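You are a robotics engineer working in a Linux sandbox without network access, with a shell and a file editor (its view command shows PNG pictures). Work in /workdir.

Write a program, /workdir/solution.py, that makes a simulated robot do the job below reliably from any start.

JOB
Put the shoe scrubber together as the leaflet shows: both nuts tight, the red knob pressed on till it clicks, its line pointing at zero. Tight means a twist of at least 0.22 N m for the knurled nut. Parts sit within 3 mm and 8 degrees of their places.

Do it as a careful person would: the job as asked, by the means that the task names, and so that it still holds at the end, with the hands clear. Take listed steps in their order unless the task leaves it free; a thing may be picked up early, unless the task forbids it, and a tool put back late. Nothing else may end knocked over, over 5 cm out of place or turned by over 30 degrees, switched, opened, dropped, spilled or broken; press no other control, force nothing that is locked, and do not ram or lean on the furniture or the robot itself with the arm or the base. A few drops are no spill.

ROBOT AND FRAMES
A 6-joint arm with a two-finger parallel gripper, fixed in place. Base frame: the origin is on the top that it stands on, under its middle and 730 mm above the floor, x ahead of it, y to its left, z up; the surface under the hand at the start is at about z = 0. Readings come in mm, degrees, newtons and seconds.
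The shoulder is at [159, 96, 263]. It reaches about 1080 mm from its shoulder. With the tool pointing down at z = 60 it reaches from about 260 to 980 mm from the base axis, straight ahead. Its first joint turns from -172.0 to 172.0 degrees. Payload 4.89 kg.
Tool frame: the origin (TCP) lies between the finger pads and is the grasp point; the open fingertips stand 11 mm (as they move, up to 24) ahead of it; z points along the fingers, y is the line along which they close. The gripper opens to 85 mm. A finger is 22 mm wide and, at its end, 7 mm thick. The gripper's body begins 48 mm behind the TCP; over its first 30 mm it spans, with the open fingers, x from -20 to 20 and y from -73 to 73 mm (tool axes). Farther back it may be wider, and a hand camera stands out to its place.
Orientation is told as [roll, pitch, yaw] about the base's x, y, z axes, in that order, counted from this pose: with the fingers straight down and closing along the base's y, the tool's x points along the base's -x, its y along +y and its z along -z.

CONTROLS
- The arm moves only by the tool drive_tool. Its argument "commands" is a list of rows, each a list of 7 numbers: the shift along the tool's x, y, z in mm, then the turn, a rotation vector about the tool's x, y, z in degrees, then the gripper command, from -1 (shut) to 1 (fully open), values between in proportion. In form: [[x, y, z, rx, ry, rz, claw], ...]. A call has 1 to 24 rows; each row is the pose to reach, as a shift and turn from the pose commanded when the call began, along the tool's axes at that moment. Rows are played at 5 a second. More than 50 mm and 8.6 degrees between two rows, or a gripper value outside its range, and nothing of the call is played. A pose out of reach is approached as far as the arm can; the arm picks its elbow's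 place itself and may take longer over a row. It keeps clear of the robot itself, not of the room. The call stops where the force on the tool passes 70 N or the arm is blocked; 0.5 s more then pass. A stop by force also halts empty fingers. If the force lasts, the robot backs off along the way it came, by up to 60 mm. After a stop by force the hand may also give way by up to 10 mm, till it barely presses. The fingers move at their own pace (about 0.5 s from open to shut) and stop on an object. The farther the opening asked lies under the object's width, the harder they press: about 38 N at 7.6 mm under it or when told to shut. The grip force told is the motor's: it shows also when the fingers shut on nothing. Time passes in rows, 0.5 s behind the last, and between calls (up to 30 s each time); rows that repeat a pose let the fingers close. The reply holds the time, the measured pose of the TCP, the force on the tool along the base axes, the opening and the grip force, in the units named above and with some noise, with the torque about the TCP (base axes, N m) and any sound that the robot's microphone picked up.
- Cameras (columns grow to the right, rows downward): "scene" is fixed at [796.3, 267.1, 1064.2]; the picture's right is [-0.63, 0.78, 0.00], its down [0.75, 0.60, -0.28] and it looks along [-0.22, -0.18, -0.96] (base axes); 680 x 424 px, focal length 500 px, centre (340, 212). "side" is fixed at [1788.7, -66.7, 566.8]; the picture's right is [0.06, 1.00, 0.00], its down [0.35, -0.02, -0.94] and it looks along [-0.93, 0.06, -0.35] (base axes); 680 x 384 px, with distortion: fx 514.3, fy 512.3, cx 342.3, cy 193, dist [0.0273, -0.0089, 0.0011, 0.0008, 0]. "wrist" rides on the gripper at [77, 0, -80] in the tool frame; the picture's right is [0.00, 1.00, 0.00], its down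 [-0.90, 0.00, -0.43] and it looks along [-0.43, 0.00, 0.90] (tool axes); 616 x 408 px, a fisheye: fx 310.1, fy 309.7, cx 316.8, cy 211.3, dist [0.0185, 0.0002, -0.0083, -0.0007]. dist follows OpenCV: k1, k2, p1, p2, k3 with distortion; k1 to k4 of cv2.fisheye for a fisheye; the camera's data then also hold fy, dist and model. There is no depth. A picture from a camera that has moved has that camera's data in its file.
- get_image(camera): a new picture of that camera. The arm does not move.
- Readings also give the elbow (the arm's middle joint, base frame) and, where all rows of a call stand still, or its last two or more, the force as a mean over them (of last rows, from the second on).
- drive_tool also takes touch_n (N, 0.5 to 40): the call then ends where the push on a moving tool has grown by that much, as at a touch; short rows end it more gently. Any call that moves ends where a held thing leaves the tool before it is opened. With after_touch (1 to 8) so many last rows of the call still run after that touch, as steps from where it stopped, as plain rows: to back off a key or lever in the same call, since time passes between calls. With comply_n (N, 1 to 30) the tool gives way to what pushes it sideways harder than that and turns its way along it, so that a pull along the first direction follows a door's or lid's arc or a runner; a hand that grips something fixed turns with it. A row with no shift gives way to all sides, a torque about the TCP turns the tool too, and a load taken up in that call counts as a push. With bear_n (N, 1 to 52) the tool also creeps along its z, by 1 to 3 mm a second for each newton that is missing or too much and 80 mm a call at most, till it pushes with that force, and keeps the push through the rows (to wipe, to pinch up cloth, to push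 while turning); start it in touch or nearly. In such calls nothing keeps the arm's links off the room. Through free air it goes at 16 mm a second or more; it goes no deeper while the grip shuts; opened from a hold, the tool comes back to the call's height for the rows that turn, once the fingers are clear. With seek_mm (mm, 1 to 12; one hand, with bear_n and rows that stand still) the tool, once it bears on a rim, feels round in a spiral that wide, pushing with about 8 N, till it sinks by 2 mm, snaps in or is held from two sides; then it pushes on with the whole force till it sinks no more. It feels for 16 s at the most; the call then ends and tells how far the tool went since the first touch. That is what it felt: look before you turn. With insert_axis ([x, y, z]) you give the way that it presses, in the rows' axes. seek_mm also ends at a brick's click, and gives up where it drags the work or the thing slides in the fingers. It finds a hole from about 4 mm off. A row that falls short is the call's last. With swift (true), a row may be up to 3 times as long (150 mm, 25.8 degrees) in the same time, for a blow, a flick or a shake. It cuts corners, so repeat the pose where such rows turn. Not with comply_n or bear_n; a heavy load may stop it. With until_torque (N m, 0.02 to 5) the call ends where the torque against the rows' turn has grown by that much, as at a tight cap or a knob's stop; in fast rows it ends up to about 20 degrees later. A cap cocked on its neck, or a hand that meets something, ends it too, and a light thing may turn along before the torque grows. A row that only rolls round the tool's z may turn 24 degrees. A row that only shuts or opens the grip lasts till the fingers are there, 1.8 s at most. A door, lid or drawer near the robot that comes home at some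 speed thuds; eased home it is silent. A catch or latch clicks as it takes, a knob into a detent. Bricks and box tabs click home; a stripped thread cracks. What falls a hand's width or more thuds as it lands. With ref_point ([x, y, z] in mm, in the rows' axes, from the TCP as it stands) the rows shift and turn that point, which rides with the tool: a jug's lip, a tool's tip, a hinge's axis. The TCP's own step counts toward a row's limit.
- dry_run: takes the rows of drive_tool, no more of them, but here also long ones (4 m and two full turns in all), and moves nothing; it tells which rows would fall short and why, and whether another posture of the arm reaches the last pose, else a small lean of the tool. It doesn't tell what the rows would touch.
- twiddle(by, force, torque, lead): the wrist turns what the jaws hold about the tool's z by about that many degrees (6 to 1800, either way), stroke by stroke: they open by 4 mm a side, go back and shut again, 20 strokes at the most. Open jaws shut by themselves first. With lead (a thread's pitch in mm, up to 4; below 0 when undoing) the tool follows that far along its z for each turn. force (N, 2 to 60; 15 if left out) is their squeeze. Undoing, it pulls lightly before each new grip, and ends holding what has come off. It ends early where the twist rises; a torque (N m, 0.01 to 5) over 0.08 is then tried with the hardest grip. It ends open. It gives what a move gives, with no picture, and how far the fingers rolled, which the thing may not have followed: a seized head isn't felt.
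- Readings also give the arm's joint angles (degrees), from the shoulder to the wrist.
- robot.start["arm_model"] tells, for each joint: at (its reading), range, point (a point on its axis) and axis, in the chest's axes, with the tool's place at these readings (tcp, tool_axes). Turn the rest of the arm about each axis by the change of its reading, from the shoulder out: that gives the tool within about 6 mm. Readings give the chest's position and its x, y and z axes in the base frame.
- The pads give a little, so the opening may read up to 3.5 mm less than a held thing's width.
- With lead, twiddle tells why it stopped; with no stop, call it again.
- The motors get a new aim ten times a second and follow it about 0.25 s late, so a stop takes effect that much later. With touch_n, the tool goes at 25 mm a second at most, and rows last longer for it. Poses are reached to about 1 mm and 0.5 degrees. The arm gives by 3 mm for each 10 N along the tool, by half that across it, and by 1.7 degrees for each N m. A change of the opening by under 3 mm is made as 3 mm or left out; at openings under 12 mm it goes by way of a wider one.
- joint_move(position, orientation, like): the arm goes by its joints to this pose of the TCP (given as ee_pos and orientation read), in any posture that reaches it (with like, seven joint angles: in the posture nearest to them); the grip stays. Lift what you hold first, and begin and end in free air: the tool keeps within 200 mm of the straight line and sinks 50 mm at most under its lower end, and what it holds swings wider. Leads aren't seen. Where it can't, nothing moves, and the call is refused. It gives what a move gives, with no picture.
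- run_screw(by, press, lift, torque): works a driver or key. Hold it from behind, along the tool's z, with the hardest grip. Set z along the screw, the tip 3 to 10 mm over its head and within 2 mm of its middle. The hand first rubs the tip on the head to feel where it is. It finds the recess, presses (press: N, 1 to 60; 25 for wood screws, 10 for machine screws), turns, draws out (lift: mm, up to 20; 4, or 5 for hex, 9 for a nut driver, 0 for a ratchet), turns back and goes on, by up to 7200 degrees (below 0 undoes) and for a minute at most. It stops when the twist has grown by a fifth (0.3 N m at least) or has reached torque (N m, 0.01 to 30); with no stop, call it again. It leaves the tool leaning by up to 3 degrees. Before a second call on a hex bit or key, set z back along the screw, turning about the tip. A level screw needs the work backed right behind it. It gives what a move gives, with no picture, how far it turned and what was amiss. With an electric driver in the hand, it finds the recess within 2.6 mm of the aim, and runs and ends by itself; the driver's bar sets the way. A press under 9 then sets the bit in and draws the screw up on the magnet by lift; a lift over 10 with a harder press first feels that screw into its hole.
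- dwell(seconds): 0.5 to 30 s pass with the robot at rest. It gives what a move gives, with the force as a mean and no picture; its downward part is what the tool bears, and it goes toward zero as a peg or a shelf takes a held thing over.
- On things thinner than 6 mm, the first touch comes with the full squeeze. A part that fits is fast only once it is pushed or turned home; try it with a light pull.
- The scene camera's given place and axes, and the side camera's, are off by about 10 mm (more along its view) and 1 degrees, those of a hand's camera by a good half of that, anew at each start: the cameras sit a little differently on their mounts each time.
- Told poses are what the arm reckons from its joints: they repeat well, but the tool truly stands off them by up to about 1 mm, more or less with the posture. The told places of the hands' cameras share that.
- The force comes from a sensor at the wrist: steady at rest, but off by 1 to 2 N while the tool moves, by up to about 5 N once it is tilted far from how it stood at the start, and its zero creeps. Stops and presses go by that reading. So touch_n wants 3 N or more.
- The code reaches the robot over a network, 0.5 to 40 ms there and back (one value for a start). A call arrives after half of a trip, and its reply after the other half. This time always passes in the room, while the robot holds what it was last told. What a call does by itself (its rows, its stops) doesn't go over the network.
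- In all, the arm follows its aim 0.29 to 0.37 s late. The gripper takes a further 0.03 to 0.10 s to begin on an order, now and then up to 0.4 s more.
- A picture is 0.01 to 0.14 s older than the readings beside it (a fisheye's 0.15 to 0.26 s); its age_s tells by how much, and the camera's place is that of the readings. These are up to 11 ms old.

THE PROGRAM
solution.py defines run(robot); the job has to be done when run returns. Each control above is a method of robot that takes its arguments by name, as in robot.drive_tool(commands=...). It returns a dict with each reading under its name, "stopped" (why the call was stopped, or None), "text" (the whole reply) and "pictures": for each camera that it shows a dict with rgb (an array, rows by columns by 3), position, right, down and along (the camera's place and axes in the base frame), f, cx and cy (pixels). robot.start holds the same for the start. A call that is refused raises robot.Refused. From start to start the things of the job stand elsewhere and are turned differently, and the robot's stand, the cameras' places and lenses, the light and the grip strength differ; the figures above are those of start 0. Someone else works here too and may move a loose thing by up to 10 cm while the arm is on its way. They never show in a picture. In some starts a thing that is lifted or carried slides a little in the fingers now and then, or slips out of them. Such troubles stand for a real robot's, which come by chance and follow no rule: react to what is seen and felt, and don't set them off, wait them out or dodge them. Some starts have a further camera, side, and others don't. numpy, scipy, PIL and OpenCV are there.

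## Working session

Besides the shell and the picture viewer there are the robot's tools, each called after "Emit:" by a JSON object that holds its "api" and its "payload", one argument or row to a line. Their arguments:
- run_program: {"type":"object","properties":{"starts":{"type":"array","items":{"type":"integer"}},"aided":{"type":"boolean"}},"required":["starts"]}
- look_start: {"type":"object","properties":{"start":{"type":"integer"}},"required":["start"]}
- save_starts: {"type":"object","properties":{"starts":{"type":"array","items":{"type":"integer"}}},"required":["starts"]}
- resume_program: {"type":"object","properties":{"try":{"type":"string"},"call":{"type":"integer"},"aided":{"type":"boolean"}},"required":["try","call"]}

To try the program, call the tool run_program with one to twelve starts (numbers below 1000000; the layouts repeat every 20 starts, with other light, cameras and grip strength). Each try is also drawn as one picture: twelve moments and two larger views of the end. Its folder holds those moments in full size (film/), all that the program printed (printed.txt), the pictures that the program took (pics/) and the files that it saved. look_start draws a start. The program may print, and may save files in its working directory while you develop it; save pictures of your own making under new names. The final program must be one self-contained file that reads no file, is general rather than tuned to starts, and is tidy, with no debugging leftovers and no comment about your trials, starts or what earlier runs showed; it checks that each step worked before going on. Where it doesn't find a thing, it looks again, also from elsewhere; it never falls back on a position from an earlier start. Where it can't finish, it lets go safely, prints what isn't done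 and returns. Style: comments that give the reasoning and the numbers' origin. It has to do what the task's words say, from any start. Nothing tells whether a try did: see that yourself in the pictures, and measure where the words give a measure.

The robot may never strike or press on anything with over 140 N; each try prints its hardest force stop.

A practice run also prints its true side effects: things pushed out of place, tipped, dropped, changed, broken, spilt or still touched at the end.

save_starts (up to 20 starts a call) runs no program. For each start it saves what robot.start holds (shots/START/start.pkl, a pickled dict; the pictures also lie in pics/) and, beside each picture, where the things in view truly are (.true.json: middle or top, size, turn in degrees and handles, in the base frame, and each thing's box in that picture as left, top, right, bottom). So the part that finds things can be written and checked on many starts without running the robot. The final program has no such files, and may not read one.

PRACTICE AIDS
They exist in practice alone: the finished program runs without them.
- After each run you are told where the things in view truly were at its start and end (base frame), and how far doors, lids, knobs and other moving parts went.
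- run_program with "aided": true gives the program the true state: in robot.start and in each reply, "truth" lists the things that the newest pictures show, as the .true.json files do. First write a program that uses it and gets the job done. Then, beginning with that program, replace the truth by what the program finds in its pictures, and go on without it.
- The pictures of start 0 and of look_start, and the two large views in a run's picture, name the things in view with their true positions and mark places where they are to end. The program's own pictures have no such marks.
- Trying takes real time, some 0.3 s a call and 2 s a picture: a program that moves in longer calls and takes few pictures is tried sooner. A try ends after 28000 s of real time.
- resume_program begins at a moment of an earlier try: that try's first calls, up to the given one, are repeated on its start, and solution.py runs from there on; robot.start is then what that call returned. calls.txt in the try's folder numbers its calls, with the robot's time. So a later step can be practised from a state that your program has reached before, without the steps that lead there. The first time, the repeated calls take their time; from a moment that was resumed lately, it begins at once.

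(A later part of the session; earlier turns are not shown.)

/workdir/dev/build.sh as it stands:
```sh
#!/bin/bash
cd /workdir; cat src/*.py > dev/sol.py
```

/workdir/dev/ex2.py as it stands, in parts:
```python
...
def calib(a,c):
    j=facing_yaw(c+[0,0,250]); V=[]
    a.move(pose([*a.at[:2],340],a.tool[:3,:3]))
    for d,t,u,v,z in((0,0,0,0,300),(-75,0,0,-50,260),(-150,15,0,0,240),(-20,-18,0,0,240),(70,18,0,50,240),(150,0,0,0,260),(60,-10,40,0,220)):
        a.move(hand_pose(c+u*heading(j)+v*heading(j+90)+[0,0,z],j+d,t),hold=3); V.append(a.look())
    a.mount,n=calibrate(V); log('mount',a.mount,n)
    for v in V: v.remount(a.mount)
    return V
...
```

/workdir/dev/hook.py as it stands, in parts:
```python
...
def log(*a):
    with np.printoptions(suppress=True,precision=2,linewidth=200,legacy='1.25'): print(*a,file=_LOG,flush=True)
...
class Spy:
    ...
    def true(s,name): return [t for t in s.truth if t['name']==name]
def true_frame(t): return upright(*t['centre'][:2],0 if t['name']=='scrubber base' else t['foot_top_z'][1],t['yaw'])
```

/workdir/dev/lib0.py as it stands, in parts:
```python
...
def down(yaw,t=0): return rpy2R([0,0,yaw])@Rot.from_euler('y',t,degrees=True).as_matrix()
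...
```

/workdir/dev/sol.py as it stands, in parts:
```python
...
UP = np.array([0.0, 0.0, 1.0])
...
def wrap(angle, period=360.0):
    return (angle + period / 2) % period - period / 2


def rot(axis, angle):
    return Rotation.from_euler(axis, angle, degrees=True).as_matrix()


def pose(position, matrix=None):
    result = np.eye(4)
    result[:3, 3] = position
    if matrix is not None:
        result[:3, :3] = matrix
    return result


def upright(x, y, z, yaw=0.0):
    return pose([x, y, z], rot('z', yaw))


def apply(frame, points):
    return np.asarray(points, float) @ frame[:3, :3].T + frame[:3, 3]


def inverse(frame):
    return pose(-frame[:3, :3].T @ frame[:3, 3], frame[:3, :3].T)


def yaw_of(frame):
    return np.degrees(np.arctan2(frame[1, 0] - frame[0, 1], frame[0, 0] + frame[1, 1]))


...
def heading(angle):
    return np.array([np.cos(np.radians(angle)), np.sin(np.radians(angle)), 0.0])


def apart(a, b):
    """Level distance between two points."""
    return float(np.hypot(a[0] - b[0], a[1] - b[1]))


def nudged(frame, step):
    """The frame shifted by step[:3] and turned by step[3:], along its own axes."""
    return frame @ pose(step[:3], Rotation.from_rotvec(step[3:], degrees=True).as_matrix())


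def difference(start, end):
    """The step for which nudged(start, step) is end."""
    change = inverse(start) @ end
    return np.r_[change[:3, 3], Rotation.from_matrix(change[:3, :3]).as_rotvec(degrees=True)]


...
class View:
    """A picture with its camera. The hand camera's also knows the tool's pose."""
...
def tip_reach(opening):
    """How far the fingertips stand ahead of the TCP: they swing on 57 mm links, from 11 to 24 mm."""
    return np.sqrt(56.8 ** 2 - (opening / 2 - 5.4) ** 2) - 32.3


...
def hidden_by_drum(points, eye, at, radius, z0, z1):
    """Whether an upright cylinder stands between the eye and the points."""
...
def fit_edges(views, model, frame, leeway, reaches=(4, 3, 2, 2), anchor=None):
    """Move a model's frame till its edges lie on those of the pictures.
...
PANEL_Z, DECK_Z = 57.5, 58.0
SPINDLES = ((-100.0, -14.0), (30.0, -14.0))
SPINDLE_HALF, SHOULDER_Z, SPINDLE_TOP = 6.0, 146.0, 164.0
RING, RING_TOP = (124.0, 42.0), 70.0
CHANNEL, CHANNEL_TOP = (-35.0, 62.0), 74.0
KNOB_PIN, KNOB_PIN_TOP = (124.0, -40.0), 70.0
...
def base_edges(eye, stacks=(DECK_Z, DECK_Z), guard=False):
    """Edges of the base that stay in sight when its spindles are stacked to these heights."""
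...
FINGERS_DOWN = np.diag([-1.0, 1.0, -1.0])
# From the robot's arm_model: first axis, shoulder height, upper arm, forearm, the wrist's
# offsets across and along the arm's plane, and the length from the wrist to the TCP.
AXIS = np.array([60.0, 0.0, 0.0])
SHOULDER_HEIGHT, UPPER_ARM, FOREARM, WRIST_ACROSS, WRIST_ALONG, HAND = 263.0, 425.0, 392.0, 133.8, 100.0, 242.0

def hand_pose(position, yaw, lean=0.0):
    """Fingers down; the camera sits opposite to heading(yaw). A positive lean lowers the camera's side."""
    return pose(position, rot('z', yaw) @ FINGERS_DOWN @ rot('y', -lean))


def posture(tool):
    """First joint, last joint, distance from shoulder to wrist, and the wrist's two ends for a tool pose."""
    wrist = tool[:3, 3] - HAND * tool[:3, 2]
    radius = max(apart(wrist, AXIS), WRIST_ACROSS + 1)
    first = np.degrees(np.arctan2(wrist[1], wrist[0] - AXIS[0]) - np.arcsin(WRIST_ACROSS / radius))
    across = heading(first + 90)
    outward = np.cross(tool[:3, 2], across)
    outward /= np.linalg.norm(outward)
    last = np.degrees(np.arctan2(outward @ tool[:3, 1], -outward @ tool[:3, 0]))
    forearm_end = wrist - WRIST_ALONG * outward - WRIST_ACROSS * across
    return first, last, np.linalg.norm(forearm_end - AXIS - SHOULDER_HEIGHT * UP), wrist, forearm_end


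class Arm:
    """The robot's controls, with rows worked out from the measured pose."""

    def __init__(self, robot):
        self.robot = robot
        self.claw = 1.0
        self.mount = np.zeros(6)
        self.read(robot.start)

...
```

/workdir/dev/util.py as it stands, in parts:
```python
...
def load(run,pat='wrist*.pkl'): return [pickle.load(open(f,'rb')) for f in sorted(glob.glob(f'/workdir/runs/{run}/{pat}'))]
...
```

```bash
cd /workdir; python3 - <<'E'
import re
s=open('src/f_arm.py').read()
a=s.index('class Arm:')
head=s[:a]
head+='''def reachable(tool):
    """Within the elbow's range (dry runs end at 154 and 817 mm), the last joint's, and clear of the arm's column."""
    _, last, span, wrist = posture(tool)
    return 158 <= span <= 800 and abs(last) <= 165 and apart(wrist, AXIS) >= 198


def within_reach(tool):
    """The pose, drawn toward or away from the arm's column as far as the elbow needs."""
    tool = tool.copy()
    for _ in range(60):
        first, _, span, wrist = posture(tool)
        if span > 800:
            tool[:3, 3] -= heading(first) * min(span - 799, 20)
        elif span < 158 or apart(wrist, AXIS) < 198:
            tool[:3, 3] += 2 * (wrist - AXIS) * [1, 1, 0] / apart(wrist, AXIS)
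        else:
            break
    return tool


def raised(frame, height):
    return pose(frame[:3, 3] + height * UP, frame[:3, :3])


def backed(tool, distance):
    return nudged(tool, [0, 0, -distance, 0, 0, 0])


def route(waypoints, step, turn):
    """Poses along straight legs, at most step and turn apart, bent to stay in reach."""
    def angles(tool):
        # The yaw is counted so that it never winds past the last joint's ends.
        result = Rotation.from_matrix(tool[:3, :3] @ FINGERS_DOWN).as_euler('ZYX', degrees=True)
        first, last = posture(tool)[:2]
        result[0] = first - last + wrap(result[0] - first + last)
        return result

    poses = []
    for start, end in zip(waypoints, waypoints[1:]):
        a, b, shift = angles(start), angles(end), end[:3, 3] - start[:3, 3]
        count = int(max(np.linalg.norm(shift) / step, np.linalg.norm(b - a) / turn)) + 1
        while True:
            leg = [start]
            for share in np.arange(1, count) / count:
                at, (yaw, pitch, roll) = start[:3, 3] + shift * share, a + (b - a) * share
                first = posture(pose(at, rot('ZYX', [yaw, pitch, roll]) @ FINGERS_DOWN))[0]
                between = pose(at, rot('ZYX', [np.clip(yaw, first - 170, first + 170), pitch, roll]) @ FINGERS_DOWN)
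                leg.append(within_reach(between) if np.linalg.norm(shift) > 60 else between)
            leg.append(end)
            steps = np.array([difference(p, q) for p, q in zip(leg, leg[1:])])
            if count > 90 or (np.linalg.norm(steps[:, :3], axis=1).max() < 48 and np.linalg.norm(steps[:, 3:], axis=1).max() < 8.4):
                break
            count += count // 4 + 1
        poses += leg[1:]
    return poses


def hand_points(opening):
    """Points all over the pads, knuckles, body and camera, in the tool's axes."""
    tip, inner = tip_reach(opening), opening / 2
    boxes = [([-11, inner, tip - 37], [11, inner + 9, tip]), ([-11, -inner - 9, tip - 37], [11, -inner, tip]),
             ([-20, inner - 5, -78], [20, inner + 31, tip - 37]), ([-20, -inner - 31, -78], [20, 5 - inner, tip - 37]),
             ([-20, -45, -78], [20, 45, -48]), ([-42, -45, -140], [42, 45, -78]), ([30, -40, -110], [100, 40, -62])]
    grids = [np.meshgrid(*[np.linspace(a, b, int((b - a) / 14) + 2) for a, b in zip(low, high)]) for low, high in boxes]
    return np.vstack([np.stack(grid, -1).reshape(-1, 3) for grid in grids])


class Block:
    """Room taken from the table up to a height: a rectangle about a frame, widened by a radius."""

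    def __init__(self, frame, top, radius=0.0, half=(0.0, 0.0)):
        self.to_own, self.top = inverse(upright(*frame[:2, 3], 0, yaw_of(frame))), top
        self.radius, self.half = radius, np.array(half)

    def distance(self, points):
        beside = np.maximum(np.abs(apply(self.to_own, points)[..., :2]) - self.half, 0)
        level, above = np.linalg.norm(beside, axis=-1) - self.radius, points[..., 2] - self.top
        return np.where((level > 0) & (above > 0), np.hypot(level, above), np.maximum(level, above))


def clearance(tool, points, blocks):
    points = apply(tool, points)
    return min(block.distance(points).min() for block in blocks)


class Arm:
    """The robot's controls, with rows worked out from the measured pose."""

    def __init__(self, robot):
        self.robot = robot
        self.claw = 1.0
        self.mount = np.zeros(6)
        self.read(robot.start)

    def read(self, reply):
        self.reply = reply
        self.tool = pose(reply['ee_pos'], rot('xyz', reply['orientation']) @ FINGERS_DOWN)
        self.at = self.tool[:3, 3]
        self.opening = reply['width']
        self.force = np.array(reply.get('mean force', reply['force']), float)
        self.stopped = reply['stopped']
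        return reply

    def rows(self, poses):
        return [[*map(float, difference(self.tool, p)), self.claw] for p in poses]

    def play(self, poses, **options):
        return self.read(self.robot.drive_tool(commands=self.rows(poses), **options))

    def move(self, *waypoints, step=40.0, hold=0, **options):
        """Go through the poses and rest for some rows; false if something stopped the hand."""
        poses = route([self.tool, *waypoints], step, 7.5)
        while poses:
            # 20 rows turn less than a half circle, and leave room for the resting rows.
            batch, poses = poses[:20], poses[20:]
            self.play(batch + batch[-1:] * (0 if poses else hold), **options)
            if self.stopped:
                return False
        return True

    def way_to(self, target, height):
        """Waypoints up to a height, across and down."""
        ends = [within_reach(raised(tool, max(height - tool[2, 3], 0))) for tool in (self.tool, target)]
        return [*ends, target]

    def can_follow(self, waypoints):
        """Asks the robot, which also knows its own stand."""
        poses = [self.tool]
        for start, end in zip([self.tool, *waypoints], waypoints):
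            leg = route([start, end], 40, 7.5)
            poses += leg[::-max(len(leg) // 4, 1)][::-1]
        return not self.robot.dry_run(commands=self.rows(poses[1:][-24:]))['would fall short']

    def settle(self, target):
        """Close the gap left by a long move. The motors aim in steps of about 1.1 mm and 0.5 degrees."""
        for _ in range(3):
            gap = difference(self.tool, target)
            if apart(self.at, target[:3, 3]) < 0.7 and abs(gap[2]) < 1 and np.abs(gap[3:]).max() < 0.45:
                break
            self.move(target, hold=2)

    def aim_opening(self, width):
        self.claw = float(np.clip(width / 42.5 - 1, -1, 1))

    def set_opening(self, width):
        self.aim_opening(width)
        self.play([self.tool] * 4)

    def look(self):
        picture = self.robot.get_image(camera='wrist')['pictures']['wrist']
        return View(picture, self.tool, self.opening, self.mount)
'''
head=head.replace('''"""First joint, last joint, distance from shoulder to wrist, and the wrist's two ends for a tool pose."""''','''"""First joint, last joint, span from the shoulder to the forearm's end, and the wrist, for a tool pose."""''').replace("SHOULDER_HEIGHT * UP), wrist, forearm_end","SHOULDER_HEIGHT * UP), wrist").replace("SHOULDER_HEIGHT, UPPER_ARM, FOREARM, WRIST_ACROSS, WRIST_ALONG, HAND = 263.0, 425.0, 392.0, 133.8, 100.0, 242.0","SHOULDER_HEIGHT, WRIST_ACROSS, WRIST_ALONG, HAND = 263.0, 133.8, 100.0, 242.0").replace("shoulder height, upper arm, forearm, the wrist's","shoulder height, the wrist's")
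open('src/f_arm.py','w').write(head)
E
grep -n "would fall short" runs/*/log.txt | head -2; grep -rn "dry" runs/00[2-8]*/log.txt | head -3
cat > dev/ex6.py <<'E'
class Kind:
    def __init__(s,name,edges,radius,height,width,depth,period):
        s.name,s.edges,s.radius,s.height,s.width,s.depth,s.period=name,edges,radius,height,width,depth,period
COLLAR=Kind('seal collar',collar_edges,25,14,30,8,90)
BLUE,YELLOW,WHITE=[Kind(c+' brush disc',disc_edges,41,26,30,10,90) for c in('blue','yellow','white')]
NUT=Kind('knurled nut',nut_edges,17,22,34,11,0)
KNOB=Kind('speed knob',knob_edges,16,20,32,11,360)
CUP=Kind('soap cup',cup_edges,21,46,42,18,0)
GUARD=Kind('splash guard',None,2,110,4,25,180)
KINDS=[COLLAR,BLUE,YELLOW,WHITE,NUT,KNOB,CUP,GUARD]
TRAVEL=235
def grip_pose(kind,part,yaw,lean,shift=0):
    depth=kind.depth-max(0,11*np.sin(np.radians(abs(lean)))-1.5)*(kind.period==90)
    return part@backed(hand_pose([shift,0,-depth],yaw-yaw_of(part),lean),tip_reach(kind.width))
class Job:
    def __init__(s,robot):
        s.robot=robot; s.arm=Arm(robot); s.stacks=[DECK_Z,DECK_Z]; s.guard_in=False; s.extra=[]
        s.loose=[(k,true_frame(t)) for k in KINDS for t in robot.true(k.name)]
        s.base=true_frame(robot.true('scrubber base')[0])
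    def blocks(s,skip=None,spindle=None):
        b=[Block(s.base,76,0,(160,85))] if spindle is None else []
        for i,(at,top) in enumerate(zip(SPINDLES,s.stacks)):
            f=s.base@upright(*at,0)
            if i!=spindle: b+=[Block(f,top,42),Block(f,174,17 if top>140 else 9)]
        if s.guard_in: b.append(Block(s.base@upright(*CHANNEL,0),170,3,(100,0)))
        for k,f in s.loose:
            if f is not skip: b.append(Block(f,f[2,3],k.radius,(100*(k is GUARD),0)))
        return b
    def seats(s,kind,at,top):
        return [s.base@upright(*at,top,y) for y in np.arange(0,360,kind.period or 15)]
    def place_cost(s,tool,points,blocks):
        if not(reachable(tool) and reachable(raised(tool,30))): return 1e4
        return 3*max(0,20-clearance(tool,points,blocks))+abs(posture(tool)[1])/20
    def plan(s,kind,part,seats,spindle,skip):
        pts=hand_points(kind.width+22); pts2=hand_points(kind.width+12); bl=s.blocks(skip); bl2=s.blocks(skip,spindle)
        opts=[]
        for lean in (0,6,-6,12,-12,18,-18,24,-24,29,-29):
            for yaw in (np.arange(0,360,15) if kind is not GUARD else yaw_of(part)+np.array([0,180])):
                G=grip_pose(kind,part,yaw,lean,0)
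                if kind is GUARD: G=pose(G[:3,3]-20*heading(yaw),G[:3,:3])
                if not(reachable(G) and reachable(backed(G,45))): continue
                c=3*abs(lean)+3*max(0,20-clearance(G,pts,bl))+abs(posture(G)[1])/20
                if opts and c>min(o[0] for o in opts)+60: continue
                held=inverse(G)@part
                c+=min(s.place_cost(S@inverse(held),pts2,bl2) for S in seats)
                opts.append((c,yaw,lean,G))
        for c,yaw,lean,G in sorted(opts,key=lambda o:o[0])[:12]:
            ok=s.arm.can_follow(s.arm.way_to(backed(G,100),TRAVEL)+[G]); log('plan',kind.name,round(c),yaw,lean,ok)
            if ok: return inverse(part)@G
    def pick(s,kind,seats,spindle=-1,travel=TRAVEL):
        a=s.arm; part=min((f for k,f in s.loose if k is kind),key=lambda f:apart(f[:3,3],s.base[:3,3]))
        rel=s.plan(kind,part,seats,spindle,part); G=part@rel; a.aim_opening(85)
        pts=hand_points(85); bl=s.blocks()
        c=[within_reach(nudged(G,[x,y,-105,0,0,0])) for x,y in((-50,0),(0,50),(0,-50),(0,0))]
        v=next((t for t in c if clearance(t,pts,bl)>15),c[-1])
        a.move(*a.way_to(v,TRAVEL),hold=3); v1=a.look()
        T=min((true_frame(t) for t in s.robot.true(kind.name)),key=lambda f:apart(f[:3,3],part[:3,3]))
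        if apart(T[:3,3],part[:3,3])>3: log('MOVED',kind.name,part[:3,3],T[:3,3])
        s.loose=[(k,f) for k,f in s.loose if f is not part]; G=T@rel if kind.period in(360,180) else pose(G[:3,3]+T[:3,3]-part[:3,3],G[:3,:3])
        a.aim_opening(kind.width+22); a.move(backed(G,70),backed(G,30+kind.depth-8),hold=3); v2=a.look()
        lee=[3,3,2,.01,.01,5 if kind.period else .01]
        if kind.edges: F=fit_edges([v1,v2],kind.edges,T,lee,(5,4,3,2)); log(kind.name,'fit',F.at,F.yaw,F.share,'true',T[:3,3],yaw_of(T)); P=F.frame
        else: P=T
        G=pose(G[:3,3]+P[:3,3]-T[:3,3],G[:3,:3]); a.move(G,step=8,touch_n=10); a.settle(G); a.set_opening(0)
        held=inverse(a.tool)@P
        a.move(backed(a.tool,50),step=12,hold=3); v=a.look()
        if kind.edges:
            H=fit_edges([v],kind.edges,a.tool@held,[1,1,.2,.1,.1,lee[5]]); log('held shift',difference(a.tool@held,H.frame),H.share); held=inverse(a.tool)@H.frame
        return held
    def hover(s,kind,held,seats,spindle,z,travel=TRAVEL):
        a=s.arm; pts=hand_points(kind.width+12); bl=s.blocks(None,spindle)
        i=min(range(len(seats)),key=lambda i:s.place_cost(seats[i]@inverse(held),pts,bl)); S=inverse(s.base)@seats[i]
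        t=raised(s.base@S,z-S[2,3])@inverse(held)
        a.move(*a.way_to(t,travel),hold=3); a.settle(t); v=a.look()
        def model(eye):
            e=base_edges(eye,s.stacks,s.guard_in); p=apply(inverse(s.base),(a.tool@held)[:3,3])
            return e if kind is GUARD else e[~hidden_by_drum(e[:,:3],eye,p[:2],kind.radius+3,p[2]-kind.height,p[2]-13*(kind.period==90))]
        F=fit_edges([v],model,s.base,[1,1,.5,.05,.05,.2]); log('base local',difference(s.base,F.frame),F.share,F.count); s.base=F.frame
        if kind.edges:
            H=fit_edges([v],kind.edges,a.tool@held,[1,1,.3,.1,.1,3 if kind.period else .01]); log('held shift',difference(a.tool@held,H.frame),H.share); held=inverse(a.tool)@H.frame
        S=s.base@S; a.settle(raised(S,z-S[2,3])@inverse(held))
        return S,held
    def where(s,S,held): return difference(S,s.arm.tool@held)
    def leave(s,kind,travel=TRAVEL):
        a=s.arm; a.set_opening(kind.width+14); a.move(raised(a.tool,max(30,travel-a.at[2])),step=20,hold=2); a.look()
        log('TRUE',[(t['centre'],t['yaw'],t['tilt'],t['foot_top_z']) for t in s.robot.true(kind.name)])
    def stack(s,kind,i):
        a=s.arm; top=s.stacks[i]+kind.height; low=max(top,106)
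        held=s.pick(kind,s.seats(kind,SPINDLES[i],low),i)
        S,held=s.hover(kind,held,s.seats(kind,SPINDLES[i],low),i,SPINDLE_TOP+kind.height+8)
        eng=SHOULDER_Z+kind.height-13
        for o in((0,0,0),(0,0,0),(1.2,0,0),(-1.2,0,0),(0,1.2,0),(0,-1.2,0),(0,0,5),(0,0,-5)):
            S1=S@upright(o[0],o[1],0,o[2])
            if a.stopped: a.move(raised(S1,(a.tool@held)[2,3]+3-S[2,3])@inverse(held),hold=2)
            p0=s.where(S,held)
            a.move(raised(S1,eng-S[2,3])@inverse(held),step=3,touch_n=15)
            log('TRY',o,'from',p0,'to',s.where(S,held),'top',(a.tool@held)[2,3],a.force,bool(a.stopped))
            if not a.stopped: break
        a.move(raised(S1,-2*(low==top))@inverse(held),step=5,touch_n=10); log('END',s.where(S,held),a.force,bool(a.stopped))
        s.stacks[i]=top; s.leave(kind)
def run(robot):
    robot=Spy(robot); j=Job(robot); a=j.arm
    V=calib(a,j.base[:3,3])
    F=fit_edges(V,base_edges,j.base,[5,5,3,.01,.01,2],(5,4,3,2)); log('base',F.at,F.yaw,F.share); j.base=F.frame
    for kind in(COLLAR,BLUE,YELLOW,WHITE):
        for i in(0,1): j.stack(kind,i)
    _pk.dump(dict(base=j.base,mount=a.mount),open('state.pkl','wb'))
E
sed -i 's/^def facing_yaw.*/def facing_yaw(p): return posture(hand_pose(p,0))[0]/' dev/ex2.py
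bash dev/build.sh; cat dev/sol.py dev/hook.py dev/ex2.py dev/ex6.py > solution.py
```

```text
runs/009_start15/log.txt:5:-45 0 would fall short: row 2 (row 2: the arm would meet the robot's body; short by 104.0 mm and 0.0 degrees; no clear posture reaches the last pose from here)
runs/009_start15/log.txt:6:-45 8 would fall short: row 2 (row 2: the arm would meet the robot's body; short by 132.0 mm and 0.0 degrees; no clear posture reaches the last pose from here)
```

Emit:
{"api": "run_program", "payload": {
  "starts": [0],
  "aided": true
}}

```text
start 0: the program crashed; ended at 30 s after 16 calls; force stops 0; side effects: none; picture: runs/011_start0/film.png
truly, at the start (base frame, mm): scrubber base middle [563.0, 67.0, 82.0], turned 59.0 degrees; seal collar middle [401.0, 193.0, 11.0], turned 135.0 degrees; blue brush disc middle [817.0, -221.0, 17.0], turned 150.0 degrees; yellow brush disc middle [807.0, -75.0, 17.0], turned 130.0 degrees; white brush disc middle [312.0, 152.0, 17.0], turned 145.0 degrees; seal collar middle [474.0, 235.0, 11.0], turned -11.0 degrees; blue brush disc middle [252.0, 239.0, 17.0], turned 110.0 degrees; yellow brush disc middle [739.0, -150.0, 17.0], turned 143.0 degrees; white brush disc middle [886.0, -146.0, 17.0], turned 116.0 degrees; splash guard middle [716.0, -254.0, 59.0], turned 138.0 degrees; soap cup middle [319.0, 311.0, 27.0], turned 125.0 degrees; knurled nut middle [360.0, 252.0, 15.0], turned 125.0 degrees; knurled nut middle [414.0, 340.0, 15.0], turned 62.0 degrees; speed knob middle [374.0, 422.0, 10.0], turned 152.0 degrees; shoe scrubber leaflet middle [335.0, -169.0, 133.0], turned 141.0 degrees; pink t-shirt middle [610.0, -467.0, 46.0], its own corners (two of the hem, then the upper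 outer ends) [[511.0, -506.0, 2.0], [546.0, -497.0, 2.0], [570.0, -563.0, 31.0], [561.0, -553.0, 4.0]], the middle of its top edge [667.0, -440.0, 79.0], 12% lying open
truly, at the end (base frame, mm): scrubber base middle [563.0, 67.0, 82.0], turned 59.0 degrees; seal collar middle [401.0, 193.0, 11.0], turned 135.0 degrees; blue brush disc middle [817.0, -221.0, 17.0], turned 150.0 degrees; yellow brush disc middle [807.0, -75.0, 17.0], turned 130.0 degrees; white brush disc middle [312.0, 152.0, 17.0], turned 145.0 degrees; seal collar middle [474.0, 235.0, 11.0], turned -11.0 degrees; blue brush disc middle [252.0, 239.0, 17.0], turned 110.0 degrees; yellow brush disc middle [739.0, -150.0, 17.0], turned 143.0 degrees; white brush disc middle [886.0, -146.0, 17.0], turned 116.0 degrees; splash guard middle [716.0, -254.0, 59.0], turned 138.0 degrees; soap cup middle [319.0, 311.0, 27.0], turned 125.0 degrees; knurled nut middle [360.0, 252.0, 15.0], turned 125.0 degrees; knurled nut middle [414.0, 340.0, 15.0], turned 62.0 degrees; speed knob middle [374.0, 422.0, 10.0], turned 152.0 degrees; dark brush tray middle [791.0, -171.0, 9.0], turned 138.0 degrees; shoe scrubber leaflet middle [335.0, -169.0, 133.0], turned 141.0 degrees
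Traceback (most recent call last):
  File "solution.py", line 779, in run
    for i in(0,1): j.stack(kind,i)
                   ~~~~~~~^^^^^^^^
  File "solution.py", line 762, in stack
    held=s.pick(kind,s.seats(kind,SPINDLES[i],low),i)
  File "solution.py", line 725, in pick
    rel=s.plan(kind,part,seats,spindle,part); G=part@rel; a.aim_opening(85)
  File "solution.py", line 721, in plan
    ok=s.arm.can_follow(s.arm.way_to(backed(G,100),TRAVEL)+[G]); log('plan',kind.name,round(c),yaw,lean,ok)
  File "solution.py", line 609, in can_follow
    return not self.robot.dry_run(commands=self.rows(poses[1:][-24:]))['would fall short']
               ~~~~~~~~~~~~~~~~~~~~~~~~~~~~~~~~~~~~~~~~~~~~~~~~~~~~~~~^^^^^^^^^^^^^^^^^^^^
KeyError: 'would fall short'
```

```bash
cd /workdir; python3 - <<'E'
s=open('src/f_arm.py').read()
s=s.replace("return not self.robot.dry_run(commands=self.rows(poses[1:][-24:]))['would fall short']","return 'fall short' not in self.robot.dry_run(commands=self.rows(poses[1:][-24:]))['text']")
open('src/f_arm.py','w').write(s)
E
bash dev/build.sh; cat dev/sol.py dev/hook.py dev/ex2.py dev/ex6.py > solution.py
```

```text
(no output)
```

Emit:
{"api": "run_program", "payload": {
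  "starts": [0],
  "aided": true
}}

```text
start 0: the program ran to its end; ended at 253 s after 159 calls; force stops 0; side effects: none; picture: runs/012_start0/film.png
truly, at the start (base frame, mm): scrubber base middle [563.0, 67.0, 82.0], turned 59.0 degrees; seal collar middle [401.0, 193.0, 11.0], turned 135.0 degrees; blue brush disc middle [817.0, -221.0, 17.0], turned 150.0 degrees; yellow brush disc middle [807.0, -75.0, 17.0], turned 130.0 degrees; white brush disc middle [312.0, 152.0, 17.0], turned 145.0 degrees; seal collar middle [474.0, 235.0, 11.0], turned -11.0 degrees; blue brush disc middle [252.0, 239.0, 17.0], turned 110.0 degrees; yellow brush disc middle [739.0, -150.0, 17.0], turned 143.0 degrees; white brush disc middle [886.0, -146.0, 17.0], turned 116.0 degrees; splash guard middle [716.0, -254.0, 59.0], turned 138.0 degrees; soap cup middle [319.0, 311.0, 27.0], turned 125.0 degrees; knurled nut middle [360.0, 252.0, 15.0], turned 125.0 degrees; knurled nut middle [414.0, 340.0, 15.0], turned 62.0 degrees; speed knob middle [374.0, 422.0, 10.0], turned 152.0 degrees; shoe scrubber leaflet middle [335.0, -169.0, 133.0], turned 141.0 degrees; pink t-shirt middle [610.0, -467.0, 46.0], its own corners (two of the hem, then the upper outer ends) [[511.0, -506.0, 2.0], [546.0, -497.0, 2.0], [570.0, -563.0, 31.0], [561.0, -553.0, 4.0]], the middle of its top edge [667.0, -440.0, 79.0], 12% lying open
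truly, at the end (base frame, mm): scrubber base middle [563.0, 67.0, 82.0], turned 59.0 degrees; seal collar middle [591.0, 86.0, 65.0], turned 149.0 degrees; blue brush disc middle [590.0, 86.0, 85.0], turned 149.0 degrees; yellow brush disc middle [591.0, 86.0, 111.0], turned 147.0 degrees; white brush disc middle [524.0, -26.0, 137.0], turned 152.0 degrees; blue brush disc middle [524.0, -26.0, 85.0], turned 62.0 degrees; yellow brush disc middle [524.0, -26.0, 111.0], turned 149.0 degrees; white brush disc middle [591.0, 86.0, 137.0], turned 150.0 degrees; splash guard middle [716.0, -254.0, 59.0], turned 138.0 degrees; soap cup middle [319.0, 311.0, 27.0], turned 125.0 degrees; knurled nut middle [360.0, 252.0, 15.0], turned 125.0 degrees; knurled nut middle [414.0, 340.0, 15.0], turned 62.0 degrees; speed knob middle [374.0, 422.0, 10.0], turned 152.0 degrees; dark parts tray middle [346.0, 240.0, 6.0], turned 125.0 degrees; shoe scrubber leaflet middle [335.0, -169.0, 133.0], turned 141.0 degrees; dark brush tray middle [791.0, -171.0, 9.0], turned 138.0 degrees
```

```bash
cd /workdir; grep -v '^  #' runs/012_start0/log.txt | grep -v TRUE | cut -c1-170; tail -4 runs/012_start0/calls.txt
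```

```text
mount [ 3.84 -2.37 -0.94 -0.02 -0.22  0.57] 1485
base [562.92  66.89   0.52] 59.31859678224212 0.865911799761621
plan seal collar 1 0 0 True
seal collar fit [473.4  235.21  18.07] -10.362231074774167 0.8156424581005587 true [474. 235.  18.] -10.999999999999998
held shift [-0.1   0.58 -0.02  0.    0.   -2.41] 0.671875
base local [ 0.19  0.26  0.07  0.   -0.01 -0.02] 0.859375 256
held shift [ 0.04 -0.1  -0.02  0.    0.   -1.13] 0.7142857142857143
TRY (0, 0, 0) from [ 0.6  -0.04 79.16  0.21 -0.05 -0.11] to [-0.09  0.13 40.56  0.21 -0.05 -0.11] top 147.13328426343847 [-0.4  0.   0.3] False
END [-0.15  0.21  0.16 -0.25  0.15 -0.1 ] [0.  0.2 0.2] False
plan seal collar 1 0 0 True
seal collar fit [400.22 193.1   18.32] 134.4481694963462 0.7932960893854749 true [401. 193.  18.] 135.0
held shift [ 0.35  0.11 -0.02 -0.   -0.   -0.06] 0.8307692307692308
base local [ 0.13 -0.02 -0.15  0.01 -0.   -0.03] 0.9311926605504587 218
held shift [-0.01  0.09 -0.07 -0.    0.   -0.  ] 0.696969696969697
TRY (0, 0, 0) from [ 0.25 -0.07 79.49  0.22  0.08  0.02] to [-0.13  0.18 50.49  0.22  0.08  0.02] top 156.93119222964143 [-0.3  0.3  1.1] True
TRY (0, 0, 0) from [-0.14 -0.07 53.39 -0.48 -0.21  0.02] to [ 0.23  0.16 49.69  0.22  0.08 -0.08] top 156.1311922296414 [-0.2  0.  -0.1] True
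TRY (1.2, 0, 0) from [ 1.06 -0.69 53.09 -0.27 -0.14  0.02] to [ 0.8   0.11 40.19  0.23 -0.2  -0.08] top 146.63466065005025 [ 0.5 -0.1  0.3] False
END [0.73 0.33 0.49 0.01 0.29 0.02] [-0.2  0.   0.3] False
plan blue brush disc 0 30 0 True
blue brush disc fit [251.27 239.67  29.57] 110.28074823059154 0.7161290322580646 true [252. 239.  30.] 109.99999999999999
held shift [-0.13  0.14  0.01 -0.   -0.   -0.38] 0.6833333333333333
base local [-0.12 -0.13 -0.02  0.   -0.    0.03] 0.8571428571428571 203
held shift [-0.18 -0.29  0.   -0.    0.    0.18] 0.5573770491803278
TRY (0, 0, 0) from [ 0.1  -0.57 91.8  -0.06  0.31 -0.01] to [ 0.69 -0.1  52.4  -0.29 -0.13 -0.01] top 158.78669429376865 [-0.6 -0.4  0.1] False
END [-0.08 -0.21  0.7  -0.29 -0.13 -0.01] [ 0.1 -0.1  0. ] False
plan blue brush disc 1 330 0 True
blue brush disc fit [ 816.77 -220.96   30.61] 150.90474856082918 0.7741935483870968 true [ 817. -221.   30.] 150.0
held shift [-0.04 -0.39 -0.03  0.   -0.   -0.66] 0.7
base local [ 0.16 -0.11  0.08  0.   -0.    0.04] 0.8298969072164949 194
held shift [ 0.1   0.09 -0.04 -0.   -0.   -0.15] 0.6229508196721312
TRY (0, 0, 0) from [ 0.27 -0.37 92.13 -0.08  0.11 -0.34] to [ 0.6   0.2  53.23  0.12 -0.09  0.16] top 159.73399537138584 [0.9 2.5 0.8] False
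END [ 0.29  0.   -0.27  0.42 -0.09  0.17] [-0.4 -0.1 -0.2] False
plan yellow brush disc 1 330 0 True
yellow brush disc fit [ 738.56 -150.1    29.51] 140.87530893703874 0.7032258064516129 true [ 739. -150.   30.] 143.0
held shift [-0.17 -0.05 -0.01  0.    0.    2.73] 0.7258064516129032
base local [-0.18  0.2  -0.07 -0.    0.   -0.03] 0.8608247422680413 194
held shift [-0.36 -0.31 -0.01  0.    0.   -0.52] 0.6612903225806451
TRY (0, 0, 0) from [-0.39 -0.1  73.69  0.03 -0.08 -0.01] to [ 0.31  0.07 35.09 -0.07 -0.09 -0.01] top 159.49052807961058 [-0.4 -0.2 -0.3] False
END [-0.16  0.19 -0.72 -0.24  0.49 -0.01] [ 0.  -0.2  2.8] False
plan yellow brush disc 1 345 0 True
yellow brush disc fit [806.65 -74.65  30.  ] 131.02381696331838 0.7870967741935484 true [807. -75.  30.] 130.0
held shift [ 0.05  0.04 -0.03 -0.   -0.    1.  ] 0.6451612903225806
base local [ 0.02 -0.21 -0.22  0.   -0.   -0.02] 0.9263803680981595 163
held shift [-0.07  0.05 -0.07  0.    0.    0.8 ] 0.6290322580645161
TRY (0, 0, 0) from [-0.08 -0.06 73.59  0.22  0.26 -0.06] to [ 0.1  -0.03 44.09  0.12 -0.15 -0.06] top 168.30296130787332 [-0.7 -0.4 -1.1] True
TRY (0, 0, 0) from [ 0.03 -0.1  46.79  0.04 -0.21 -0.06] to [ 0.25  0.17 35.29 -0.38 -0.11 -0.06] top 159.50433082197037 [-0.8 -0.1  0.1] False
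END [ 0.48  0.21 -0.01 -0.2   0.35  0.44] [-0.4 -0.1  1.1] True
plan white brush disc 1 345 0 True
white brush disc fit [311.79 152.38  30.18] 142.85233036579507 0.7987012987012987 true [312. 152.  30.] 145.0
held shift [ 0.13  0.25 -0.01 -0.    0.    0.42] 0.6065573770491803
base local [ 0.25  0.12  0.18  0.   -0.01 -0.03] 0.81875 160
held shift [-0.23  0.12  0.   -0.    0.   -1.55] 0.7580645161290323
TRY (0, 0, 0) from [-0.2   0.15 47.53 -0.05  0.42 -0.03] to [-0.03  0.23  9.23  0.02  0.02 -0.13] top 159.56896763406573 [-1.5 -3.   1. ] False
END [-0.18  0.12 -0.27 -0.03 -0.12 -0.13] [-3.4 -2.3  6.7] False
plan white brush disc 1 330 0 True
white brush disc fit [ 885.59 -145.67   29.86] 115.32679462152112 0.7806451612903226 true [ 886. -146.   30.] 116.00000000000001
held shift [ 0.6  -0.52 -0.02 -0.    0.    0.1 ] 0.7166666666666667
base local [-0.12 -0.14 -0.1   0.   -0.    0.04] 0.9668874172185431 151
held shift [-0.14  0.1   0.02 -0.    0.   -0.36] 0.6271186440677966
TRY (0, 0, 0) from [-0.09  0.52 47.76  0.27 -0.17 -0.43] to [-0.08  0.11  9.16 -0.2  -0.01  0.07] top 159.4595790493189 [-0.5  0.3 -0.4] False
END [ 0.21  0.06 -0.44 -0.14 -0.09  0.07] [-0.3  0.   1.2] True
156 249.7 s drive_tool
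157 251.3 s drive_tool
158 253.2 s drive_tool
159 253.2 s get_image
```

```bash
cd /workdir; cat > dev/ex7.py <<'E'
def resume(robot,run_dir):
    robot=Spy(robot); robot.truth=_pk.load(open(sorted(__import__('glob').glob(f'/workdir/runs/{run_dir}/wrist*.pkl'))[-1],'rb'))['truth']
    import json
    robot.truth=robot.r.get_image(camera='scene')['truth']
    j=Job(robot); st=_pk.load(open(f'/workdir/runs/{run_dir}/state.pkl','rb')); j.base=st['base']; j.arm.mount=st['mount']; j.stacks=[150,150]
    j.loose=[(k,f) for k,f in j.loose if k in(NUT,KNOB,CUP,GUARD) and apart(f[:3,3],j.base[:3,3])>170]; j.arm.aim_opening(j.arm.opening)
    return j
def run(robot):
    j=resume(robot,'012_start0'); a=j.arm; robot=j.robot
    for i in (0,1):
        seats=j.seats(NUT,SPINDLES[i],180)
        held=j.pick(NUT,seats,i)
        S,held=j.hover(NUT,held,seats,i,194)
        a.move(raised(S,-10)@inverse(held),step=2,touch_n=5); log('NUT touch',(a.tool@held)[:3,3],j.where(S,held),a.force); a.look()
        if i==1:
            a.set_opening(48); a.look(); a.move(raised(a.tool,40),hold=3); a.look(); log('TRUE',[(t['centre'],t['yaw'],t['tilt'],t['foot_top_z']) for t in robot.true(NUT.name)]); a.move(raised(a.tool,-40),hold=2)
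        for k in range(8):
            r=a.read(robot.twiddle(by=720,force=15,torque=0.3,lead=1.25)); a.aim_opening(a.opening); log('TW',r['text'][:60],r['stopped']); a.look()
            log('TRUE',[(t['centre'],t['yaw'],t['tilt'],t['foot_top_z']) for t in robot.true(NUT.name)])
            if r['stopped']: break
        j.leave(NUT)
E
cat dev/sol.py dev/hook.py dev/ex2.py dev/ex6.py dev/ex7.py > solution.py
```

```text
(no output)
```

Emit:
{"api": "resume_program", "payload": {
  "try": "012_start0",
  "call": 158,
  "aided": true
}}

```text
start 0: the program ran to its end; ended at 651 s after 54 calls; force stops 0; side effects: none; picture: runs/013_start0/film.png
truly, at the start (base frame, mm): scrubber base middle [563.0, 67.0, 82.0], turned 59.0 degrees; seal collar middle [401.0, 193.0, 11.0], turned 135.0 degrees; blue brush disc middle [817.0, -221.0, 17.0], turned 150.0 degrees; yellow brush disc middle [807.0, -75.0, 17.0], turned 130.0 degrees; white brush disc middle [312.0, 152.0, 17.0], turned 145.0 degrees; seal collar middle [474.0, 235.0, 11.0], turned -11.0 degrees; blue brush disc middle [252.0, 239.0, 17.0], turned 110.0 degrees; yellow brush disc middle [739.0, -150.0, 17.0], turned 143.0 degrees; white brush disc middle [886.0, -146.0, 17.0], turned 116.0 degrees; splash guard middle [716.0, -254.0, 59.0], turned 138.0 degrees; soap cup middle [319.0, 311.0, 27.0], turned 125.0 degrees; knurled nut middle [360.0, 252.0, 15.0], turned 125.0 degrees; knurled nut middle [414.0, 340.0, 15.0], turned 62.0 degrees; speed knob middle [374.0, 422.0, 10.0], turned 152.0 degrees; shoe scrubber leaflet middle [335.0, -169.0, 133.0], turned 141.0 degrees; pink t-shirt middle [610.0, -467.0, 46.0], its own corners (two of the hem, then the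 upper outer ends) [[511.0, -506.0, 2.0], [546.0, -497.0, 2.0], [570.0, -563.0, 31.0], [561.0, -553.0, 4.0]], the middle of its top edge [667.0, -440.0, 79.0], 12% lying open
truly, at the end (base frame, mm): scrubber base middle [562.0, 67.0, 82.0], turned 59.0 degrees; seal collar middle [589.0, 86.0, 65.0], turned 148.0 degrees; blue brush disc middle [589.0, 85.0, 85.0], turned 149.0 degrees; yellow brush disc middle [589.0, 85.0, 111.0], turned 146.0 degrees; white brush disc middle [522.0, -26.0, 137.0], turned 152.0 degrees; blue brush disc middle [522.0, -26.0, 85.0], turned 62.0 degrees; yellow brush disc middle [522.0, -26.0, 111.0], turned 148.0 degrees; white brush disc middle [589.0, 85.0, 137.0], turned 150.0 degrees; splash guard middle [716.0, -254.0, 59.0], turned 138.0 degrees; soap cup middle [319.0, 311.0, 27.0], turned 125.0 degrees; knurled nut middle [522.0, -26.0, 161.0], turned 126.0 degrees; knurled nut middle [589.0, 85.0, 161.0], turned 20.0 degrees; speed knob middle [374.0, 422.0, 10.0], turned 152.0 degrees; dark parts tray middle [346.0, 240.0, 6.0], turned 125.0 degrees; shoe scrubber leaflet middle [335.0, -169.0, 133.0], turned 141.0 degrees; dark brush tray middle [791.0, -171.0, 9.0], turned 138.0 degrees
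```

```bash
cd /workdir; grep -v 'drive\|PIC' runs/013_start0/log.txt | cut -c1-620
```

```text
  #1 dry every row is in reach
plan knurled nut 3 330 0 True
knurled nut fit [359.35 252.26  26.16] 124.99999999908182 0.8653846153846154 true [360. 252.  26.] 125.00000000000001
held shift [ 0.28 -0.04  0.01 -0.    0.    0.  ] 0.9183673469387755
base local [ 0.22  0.16  0.2  -0.   -0.01 -0.  ] 0.8445945945945946 148
held shift [-0.34 -0.15  0.07 -0.    0.    0.  ] 0.9387755102040817
NUT touch [523.36 -26.05 179.43] [ 0.31  0.65 -0.99  0.28 -0.28  0.21] [-0.3  0.1  0.5]
  #15 twidd 0 {'by': 720, 'force': 15, 'torque': 0.3, 'lead': 1.25} t 326.8 [523.7, -27.9, 189.2] [1.4, 0.0, -19.5] F [-0.17, 0.89, -0.19] Tz -0.01 w 50.0 0.0 j6 -1.4  {'fingers rolled': 720.0, 'strokes': 6}
TW time: 326.8
ee_pos: [523.7, -27.9, 189.2]
orientation: [1.4, None
TRUE [([523.0, -26.0, 166.0], 131.0, 0, [155.0, 177.0]), ([414.0, 340.0, 15.0], 62.0, 0, [4.0, 26.0])]
  #17 twidd 0 {'by': 720, 'force': 15, 'torque': 0.3, 'lead': 1.25} t 380.2 [522.4, -28.2, 187.4] [2.3, 0.2, -19.1] F [0.41, 0.87, -0.35] Tz -0.02 w 49.1 0.1 j6 -2.4  {'fingers rolled': 720.0, 'strokes': 6}
TW time: 380.2
ee_pos: [522.4, -28.2, 187.4]
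orientation: [2.3, None
TRUE [([522.0, -26.0, 163.0], 129.0, 0, [152.0, 174.0]), ([414.0, 340.0, 15.0], 62.0, 0, [4.0, 26.0])]
  #19 twidd 0 {'by': 720, 'force': 15, 'torque': 0.3, 'lead': 1.25} t 442.5 [522.4, -27.0, 184.3] [2.7, -0.1, -22.1] F [-0.31, -0.19, -0.4] Tz 0.01 w 50.4 0.0 j6 0.5 STOP the twist at the wrist rose to the torque asked for {'fingers rolled': 691.0, 'strokes': 7}
TW time: 442.5
ee_pos: [522.4, -27.0, 184.3]
orientation: [2.7, the twist at the wrist rose to the torque asked for
TRUE [([522.0, -26.0, 161.0], 126.0, 0, [150.0, 172.0]), ([414.0, 340.0, 15.0], 62.0, 0, [4.0, 26.0])]
TRUE [([522.0, -26.0, 161.0], 126.0, 0, [150.0, 172.0]), ([414.0, 340.0, 15.0], 62.0, 0, [4.0, 26.0])]
  #24 dry every row is in reach
plan knurled nut 0 30 0 True
knurled nut fit [413.73 340.06  26.34] 61.99999999450194 0.9038461538461539 true [414. 340.  26.] 62.0
held shift [ 0.61  0.19  0.04 -0.   -0.    0.  ] 0.9375
base local [-0.78  1.17 -0.02 -0.   -0.01 -0.41] 0.9341317365269461 167
held shift [-0.4   0.27 -0.03 -0.   -0.    0.  ] 0.9583333333333334
NUT touch [588.65  85.66 179.55] [-0.44  0.24 -0.93 -0.11  0.29 -0.18] [ 0.5 -0.5  0.3]
TRUE [([522.0, -26.0, 161.0], 126.0, 0, [150.0, 172.0]), ([589.0, 85.0, 168.0], 29.0, 0, [157.0, 179.0])]
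  #43 twidd 0 {'by': 720, 'force': 15, 'torque': 0.3, 'lead': 1.25} t 525.5 [590.4, 83.3, 189.0] [0.7, 0.1, -2.2] F [-0.31, -0.06, -0.2] Tz -0.02 w 50.0 0.0 j6 -3.6  {'fingers rolled': 720.0, 'strokes': 6}
TW time: 525.5
ee_pos: [590.4, 83.3, 189.0]
orientation: [0.7,  None
TRUE [([522.0, -26.0, 161.0], 126.0, 0, [150.0, 172.0]), ([589.0, 85.0, 166.0], 29.0, 0, [155.0, 177.0])]
  #45 twidd 0 {'by': 720, 'force': 15, 'torque': 0.3, 'lead': 1.25} t 580.4 [590.0, 83.7, 186.4] [0.8, -0.1, -1.4] F [-0.05, 0.61, -0.15] Tz -0.02 w 50.0 0.0 j6 -4.5  {'fingers rolled': 720.0, 'strokes': 6}
TW time: 580.4
ee_pos: [590.0, 83.7, 186.4]
orientation: [0.8,  None
TRUE [([522.0, -26.0, 161.0], 126.0, 0, [150.0, 172.0]), ([589.0, 85.0, 163.0], 29.0, 0, [152.0, 174.0])]
  #47 twidd 0 {'by': 720, 'force': 15, 'torque': 0.3, 'lead': 1.25} t 635.5 [589.8, 84.3, 183.8] [0.9, -0.2, -0.8] F [-0.11, 0.11, 0.01] Tz -0.03 w 50.0 0.0 j6 -5.0  {'fingers rolled': 720.0, 'strokes': 6}
TW time: 635.5
ee_pos: [589.8, 84.3, 183.8]
orientation: [0.9,  None
TRUE [([522.0, -26.0, 161.0], 126.0, 0, [150.0, 172.0]), ([589.0, 85.0, 161.0], 30.0, 0, [150.0, 172.0])]
  #49 twidd 0 {'by': 720, 'force': 15, 'torque': 0.3, 'lead': 1.25} t 648.2 [590.8, 84.7, 183.8] [1.3, 0.2, -9.1] F [-0.02, -0.14, -0.15] Tz -0.02 w 50.0 0.1 j6 3.1 STOP the twist at the wrist rose to the torque asked for {'fingers rolled': 0.0, 'strokes': 2}
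TW time: 648.2
ee_pos: [590.8, 84.7, 183.8]
orientation: [1.3,  the twist at the wrist rose to the torque asked for
TRUE [([522.0, -26.0, 161.0], 126.0, 0, [150.0, 172.0]), ([589.0, 85.0, 161.0], 20.0, 0, [150.0, 172.0])]
TRUE [([522.0, -26.0, 161.0], 126.0, 0, [150.0, 172.0]), ([589.0, 85.0, 161.0], 20.0, 0, [150.0, 172.0])]
```

```bash
cd /workdir; tail -3 runs/013_start0/calls.txt
python3 - <<'E'
s=open('dev/ex7.py').read()
s=s[:s.index('def run(robot)')]
open('dev/ex7a.py','w').write(s)
E
cat > dev/ex8.py <<'E'
def run(robot):
    j=resume(robot,'012_start0'); a=j.arm; robot=j.robot
    v=a.look(); F=fit_edges([v],lambda e:base_edges(e,j.stacks),j.base,[3,3,.5,.05,.05,1]); j.base=F.frame; log(F.at,F.yaw,F.share)
    G=grip_pose(NUT,j.base@upright(*SPINDLES[1],172),0,0); a.aim_opening(50)
    a.move(G,step=10); a.settle(G); a.set_opening(0)
    for d in range(2,24,2):
        a.move(nudged(G,[0,0,0,0,0,d]),hold=3); log('TQ',d,difference(G,a.tool)[5],a.reply['wrist_torque'],[k for k in a.reply if 'mean' in k or 'sound' in k])
        if abs(a.reply['wrist_torque'][2])>.6: break
    a.move(G,hold=2); j.leave(NUT)
    # guard
    seats=j.seats(GUARD,CHANNEL,168)
    held=j.pick(GUARD,seats); a.move(raised(a.tool,300-a.at[2]),hold=2); a.look()
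    S,held=j.hover(GUARD,held,seats,-1,196,300)
    a.move(raised(S,-2)@inverse(held),step=2,touch_n=8); log('GUARD',j.where(S,held),a.force,a.reply['wrist_torque']); a.look()
    j.leave(GUARD); j.guard_in=True
    seats=j.seats(KNOB,KNOB_PIN,79)
    held=j.pick(KNOB,seats)
    S,held=j.hover(KNOB,held,seats,-1,100)
    a.move(raised(S,-2)@inverse(held),step=2,touch_n=5); log('KNOB',j.where(S,held),a.force,a.reply['wrist_torque']); a.look()
    T=a.tool
    for d in range(2,24,2):
        a.move(raised(T,-d),hold=3); log('PRESS',d,j.where(S,held)[:3],a.force)
        if a.force[2]>48: break
    a.move(raised(a.tool,0),hold=2); a.look()
    j.leave(KNOB)
    seats=j.seats(CUP,RING,104)
    held=j.pick(CUP,seats)
    S,held=j.hover(CUP,held,seats,-1,126)
    a.move(raised(S,-3)@inverse(held),step=2,touch_n=6); log('CUP',j.where(S,held),a.force,a.reply['wrist_torque']); a.look()
    j.leave(CUP)
E
cat dev/sol.py dev/hook.py dev/ex2.py dev/ex6.py dev/ex7a.py dev/ex8.py > solution.py
```

```text
210 649.6 s drive_tool
211 651.2 s drive_tool
212 651.3 s get_image
```

Emit:
{"api": "resume_program", "payload": {
  "try": "013_start0",
  "call": 211,
  "aided": true
}}

```text
start 0: the program ran to its end; ended at 785 s after 91 calls; force stops 0; side effects: none; picture: runs/014_start0/film.png
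truly, at the start (base frame, mm): scrubber base middle [563.0, 67.0, 82.0], turned 59.0 degrees; seal collar middle [401.0, 193.0, 11.0], turned 135.0 degrees; blue brush disc middle [817.0, -221.0, 17.0], turned 150.0 degrees; yellow brush disc middle [807.0, -75.0, 17.0], turned 130.0 degrees; white brush disc middle [312.0, 152.0, 17.0], turned 145.0 degrees; seal collar middle [474.0, 235.0, 11.0], turned -11.0 degrees; blue brush disc middle [252.0, 239.0, 17.0], turned 110.0 degrees; yellow brush disc middle [739.0, -150.0, 17.0], turned 143.0 degrees; white brush disc middle [886.0, -146.0, 17.0], turned 116.0 degrees; splash guard middle [716.0, -254.0, 59.0], turned 138.0 degrees; soap cup middle [319.0, 311.0, 27.0], turned 125.0 degrees; knurled nut middle [360.0, 252.0, 15.0], turned 125.0 degrees; knurled nut middle [414.0, 340.0, 15.0], turned 62.0 degrees; speed knob middle [374.0, 422.0, 10.0], turned 152.0 degrees; shoe scrubber leaflet middle [335.0, -169.0, 133.0], turned 141.0 degrees; pink t-shirt middle [610.0, -467.0, 46.0], its own corners (two of the hem, then the upper outer ends) [[511.0, -506.0, 2.0], [546.0, -497.0, 2.0], [570.0, -563.0, 31.0], [561.0, -553.0, 4.0]], the middle of its top edge [667.0, -440.0, 79.0], 12% lying open
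truly, at the end (base frame, mm): scrubber base middle [562.0, 67.0, 82.0], turned 59.0 degrees; seal collar middle [589.0, 86.0, 65.0], turned 148.0 degrees; blue brush disc middle [589.0, 85.0, 85.0], turned 148.0 degrees; yellow brush disc middle [589.0, 85.0, 111.0], turned 146.0 degrees; white brush disc middle [522.0, -26.0, 137.0], turned 152.0 degrees; seal collar middle [522.0, -26.0, 65.0], turned -29.0 degrees; blue brush disc middle [522.0, -26.0, 85.0], turned 62.0 degrees; yellow brush disc middle [522.0, -26.0, 111.0], turned 148.0 degrees; white brush disc middle [589.0, 85.0, 137.0], turned 149.0 degrees; splash guard middle [491.0, 69.0, 113.0], turned -121.0 degrees; soap cup middle [591.0, 195.0, 81.0], turned -31.0 degrees; knurled nut middle [522.0, -26.0, 161.0], turned 126.0 degrees; knurled nut middle [589.0, 85.0, 161.0], turned 28.0 degrees; speed knob middle [660.0, 152.0, 70.0], turned 60.0 degrees; dark parts tray middle [349.0, 247.0, 6.0], turned 124.0 degrees
```

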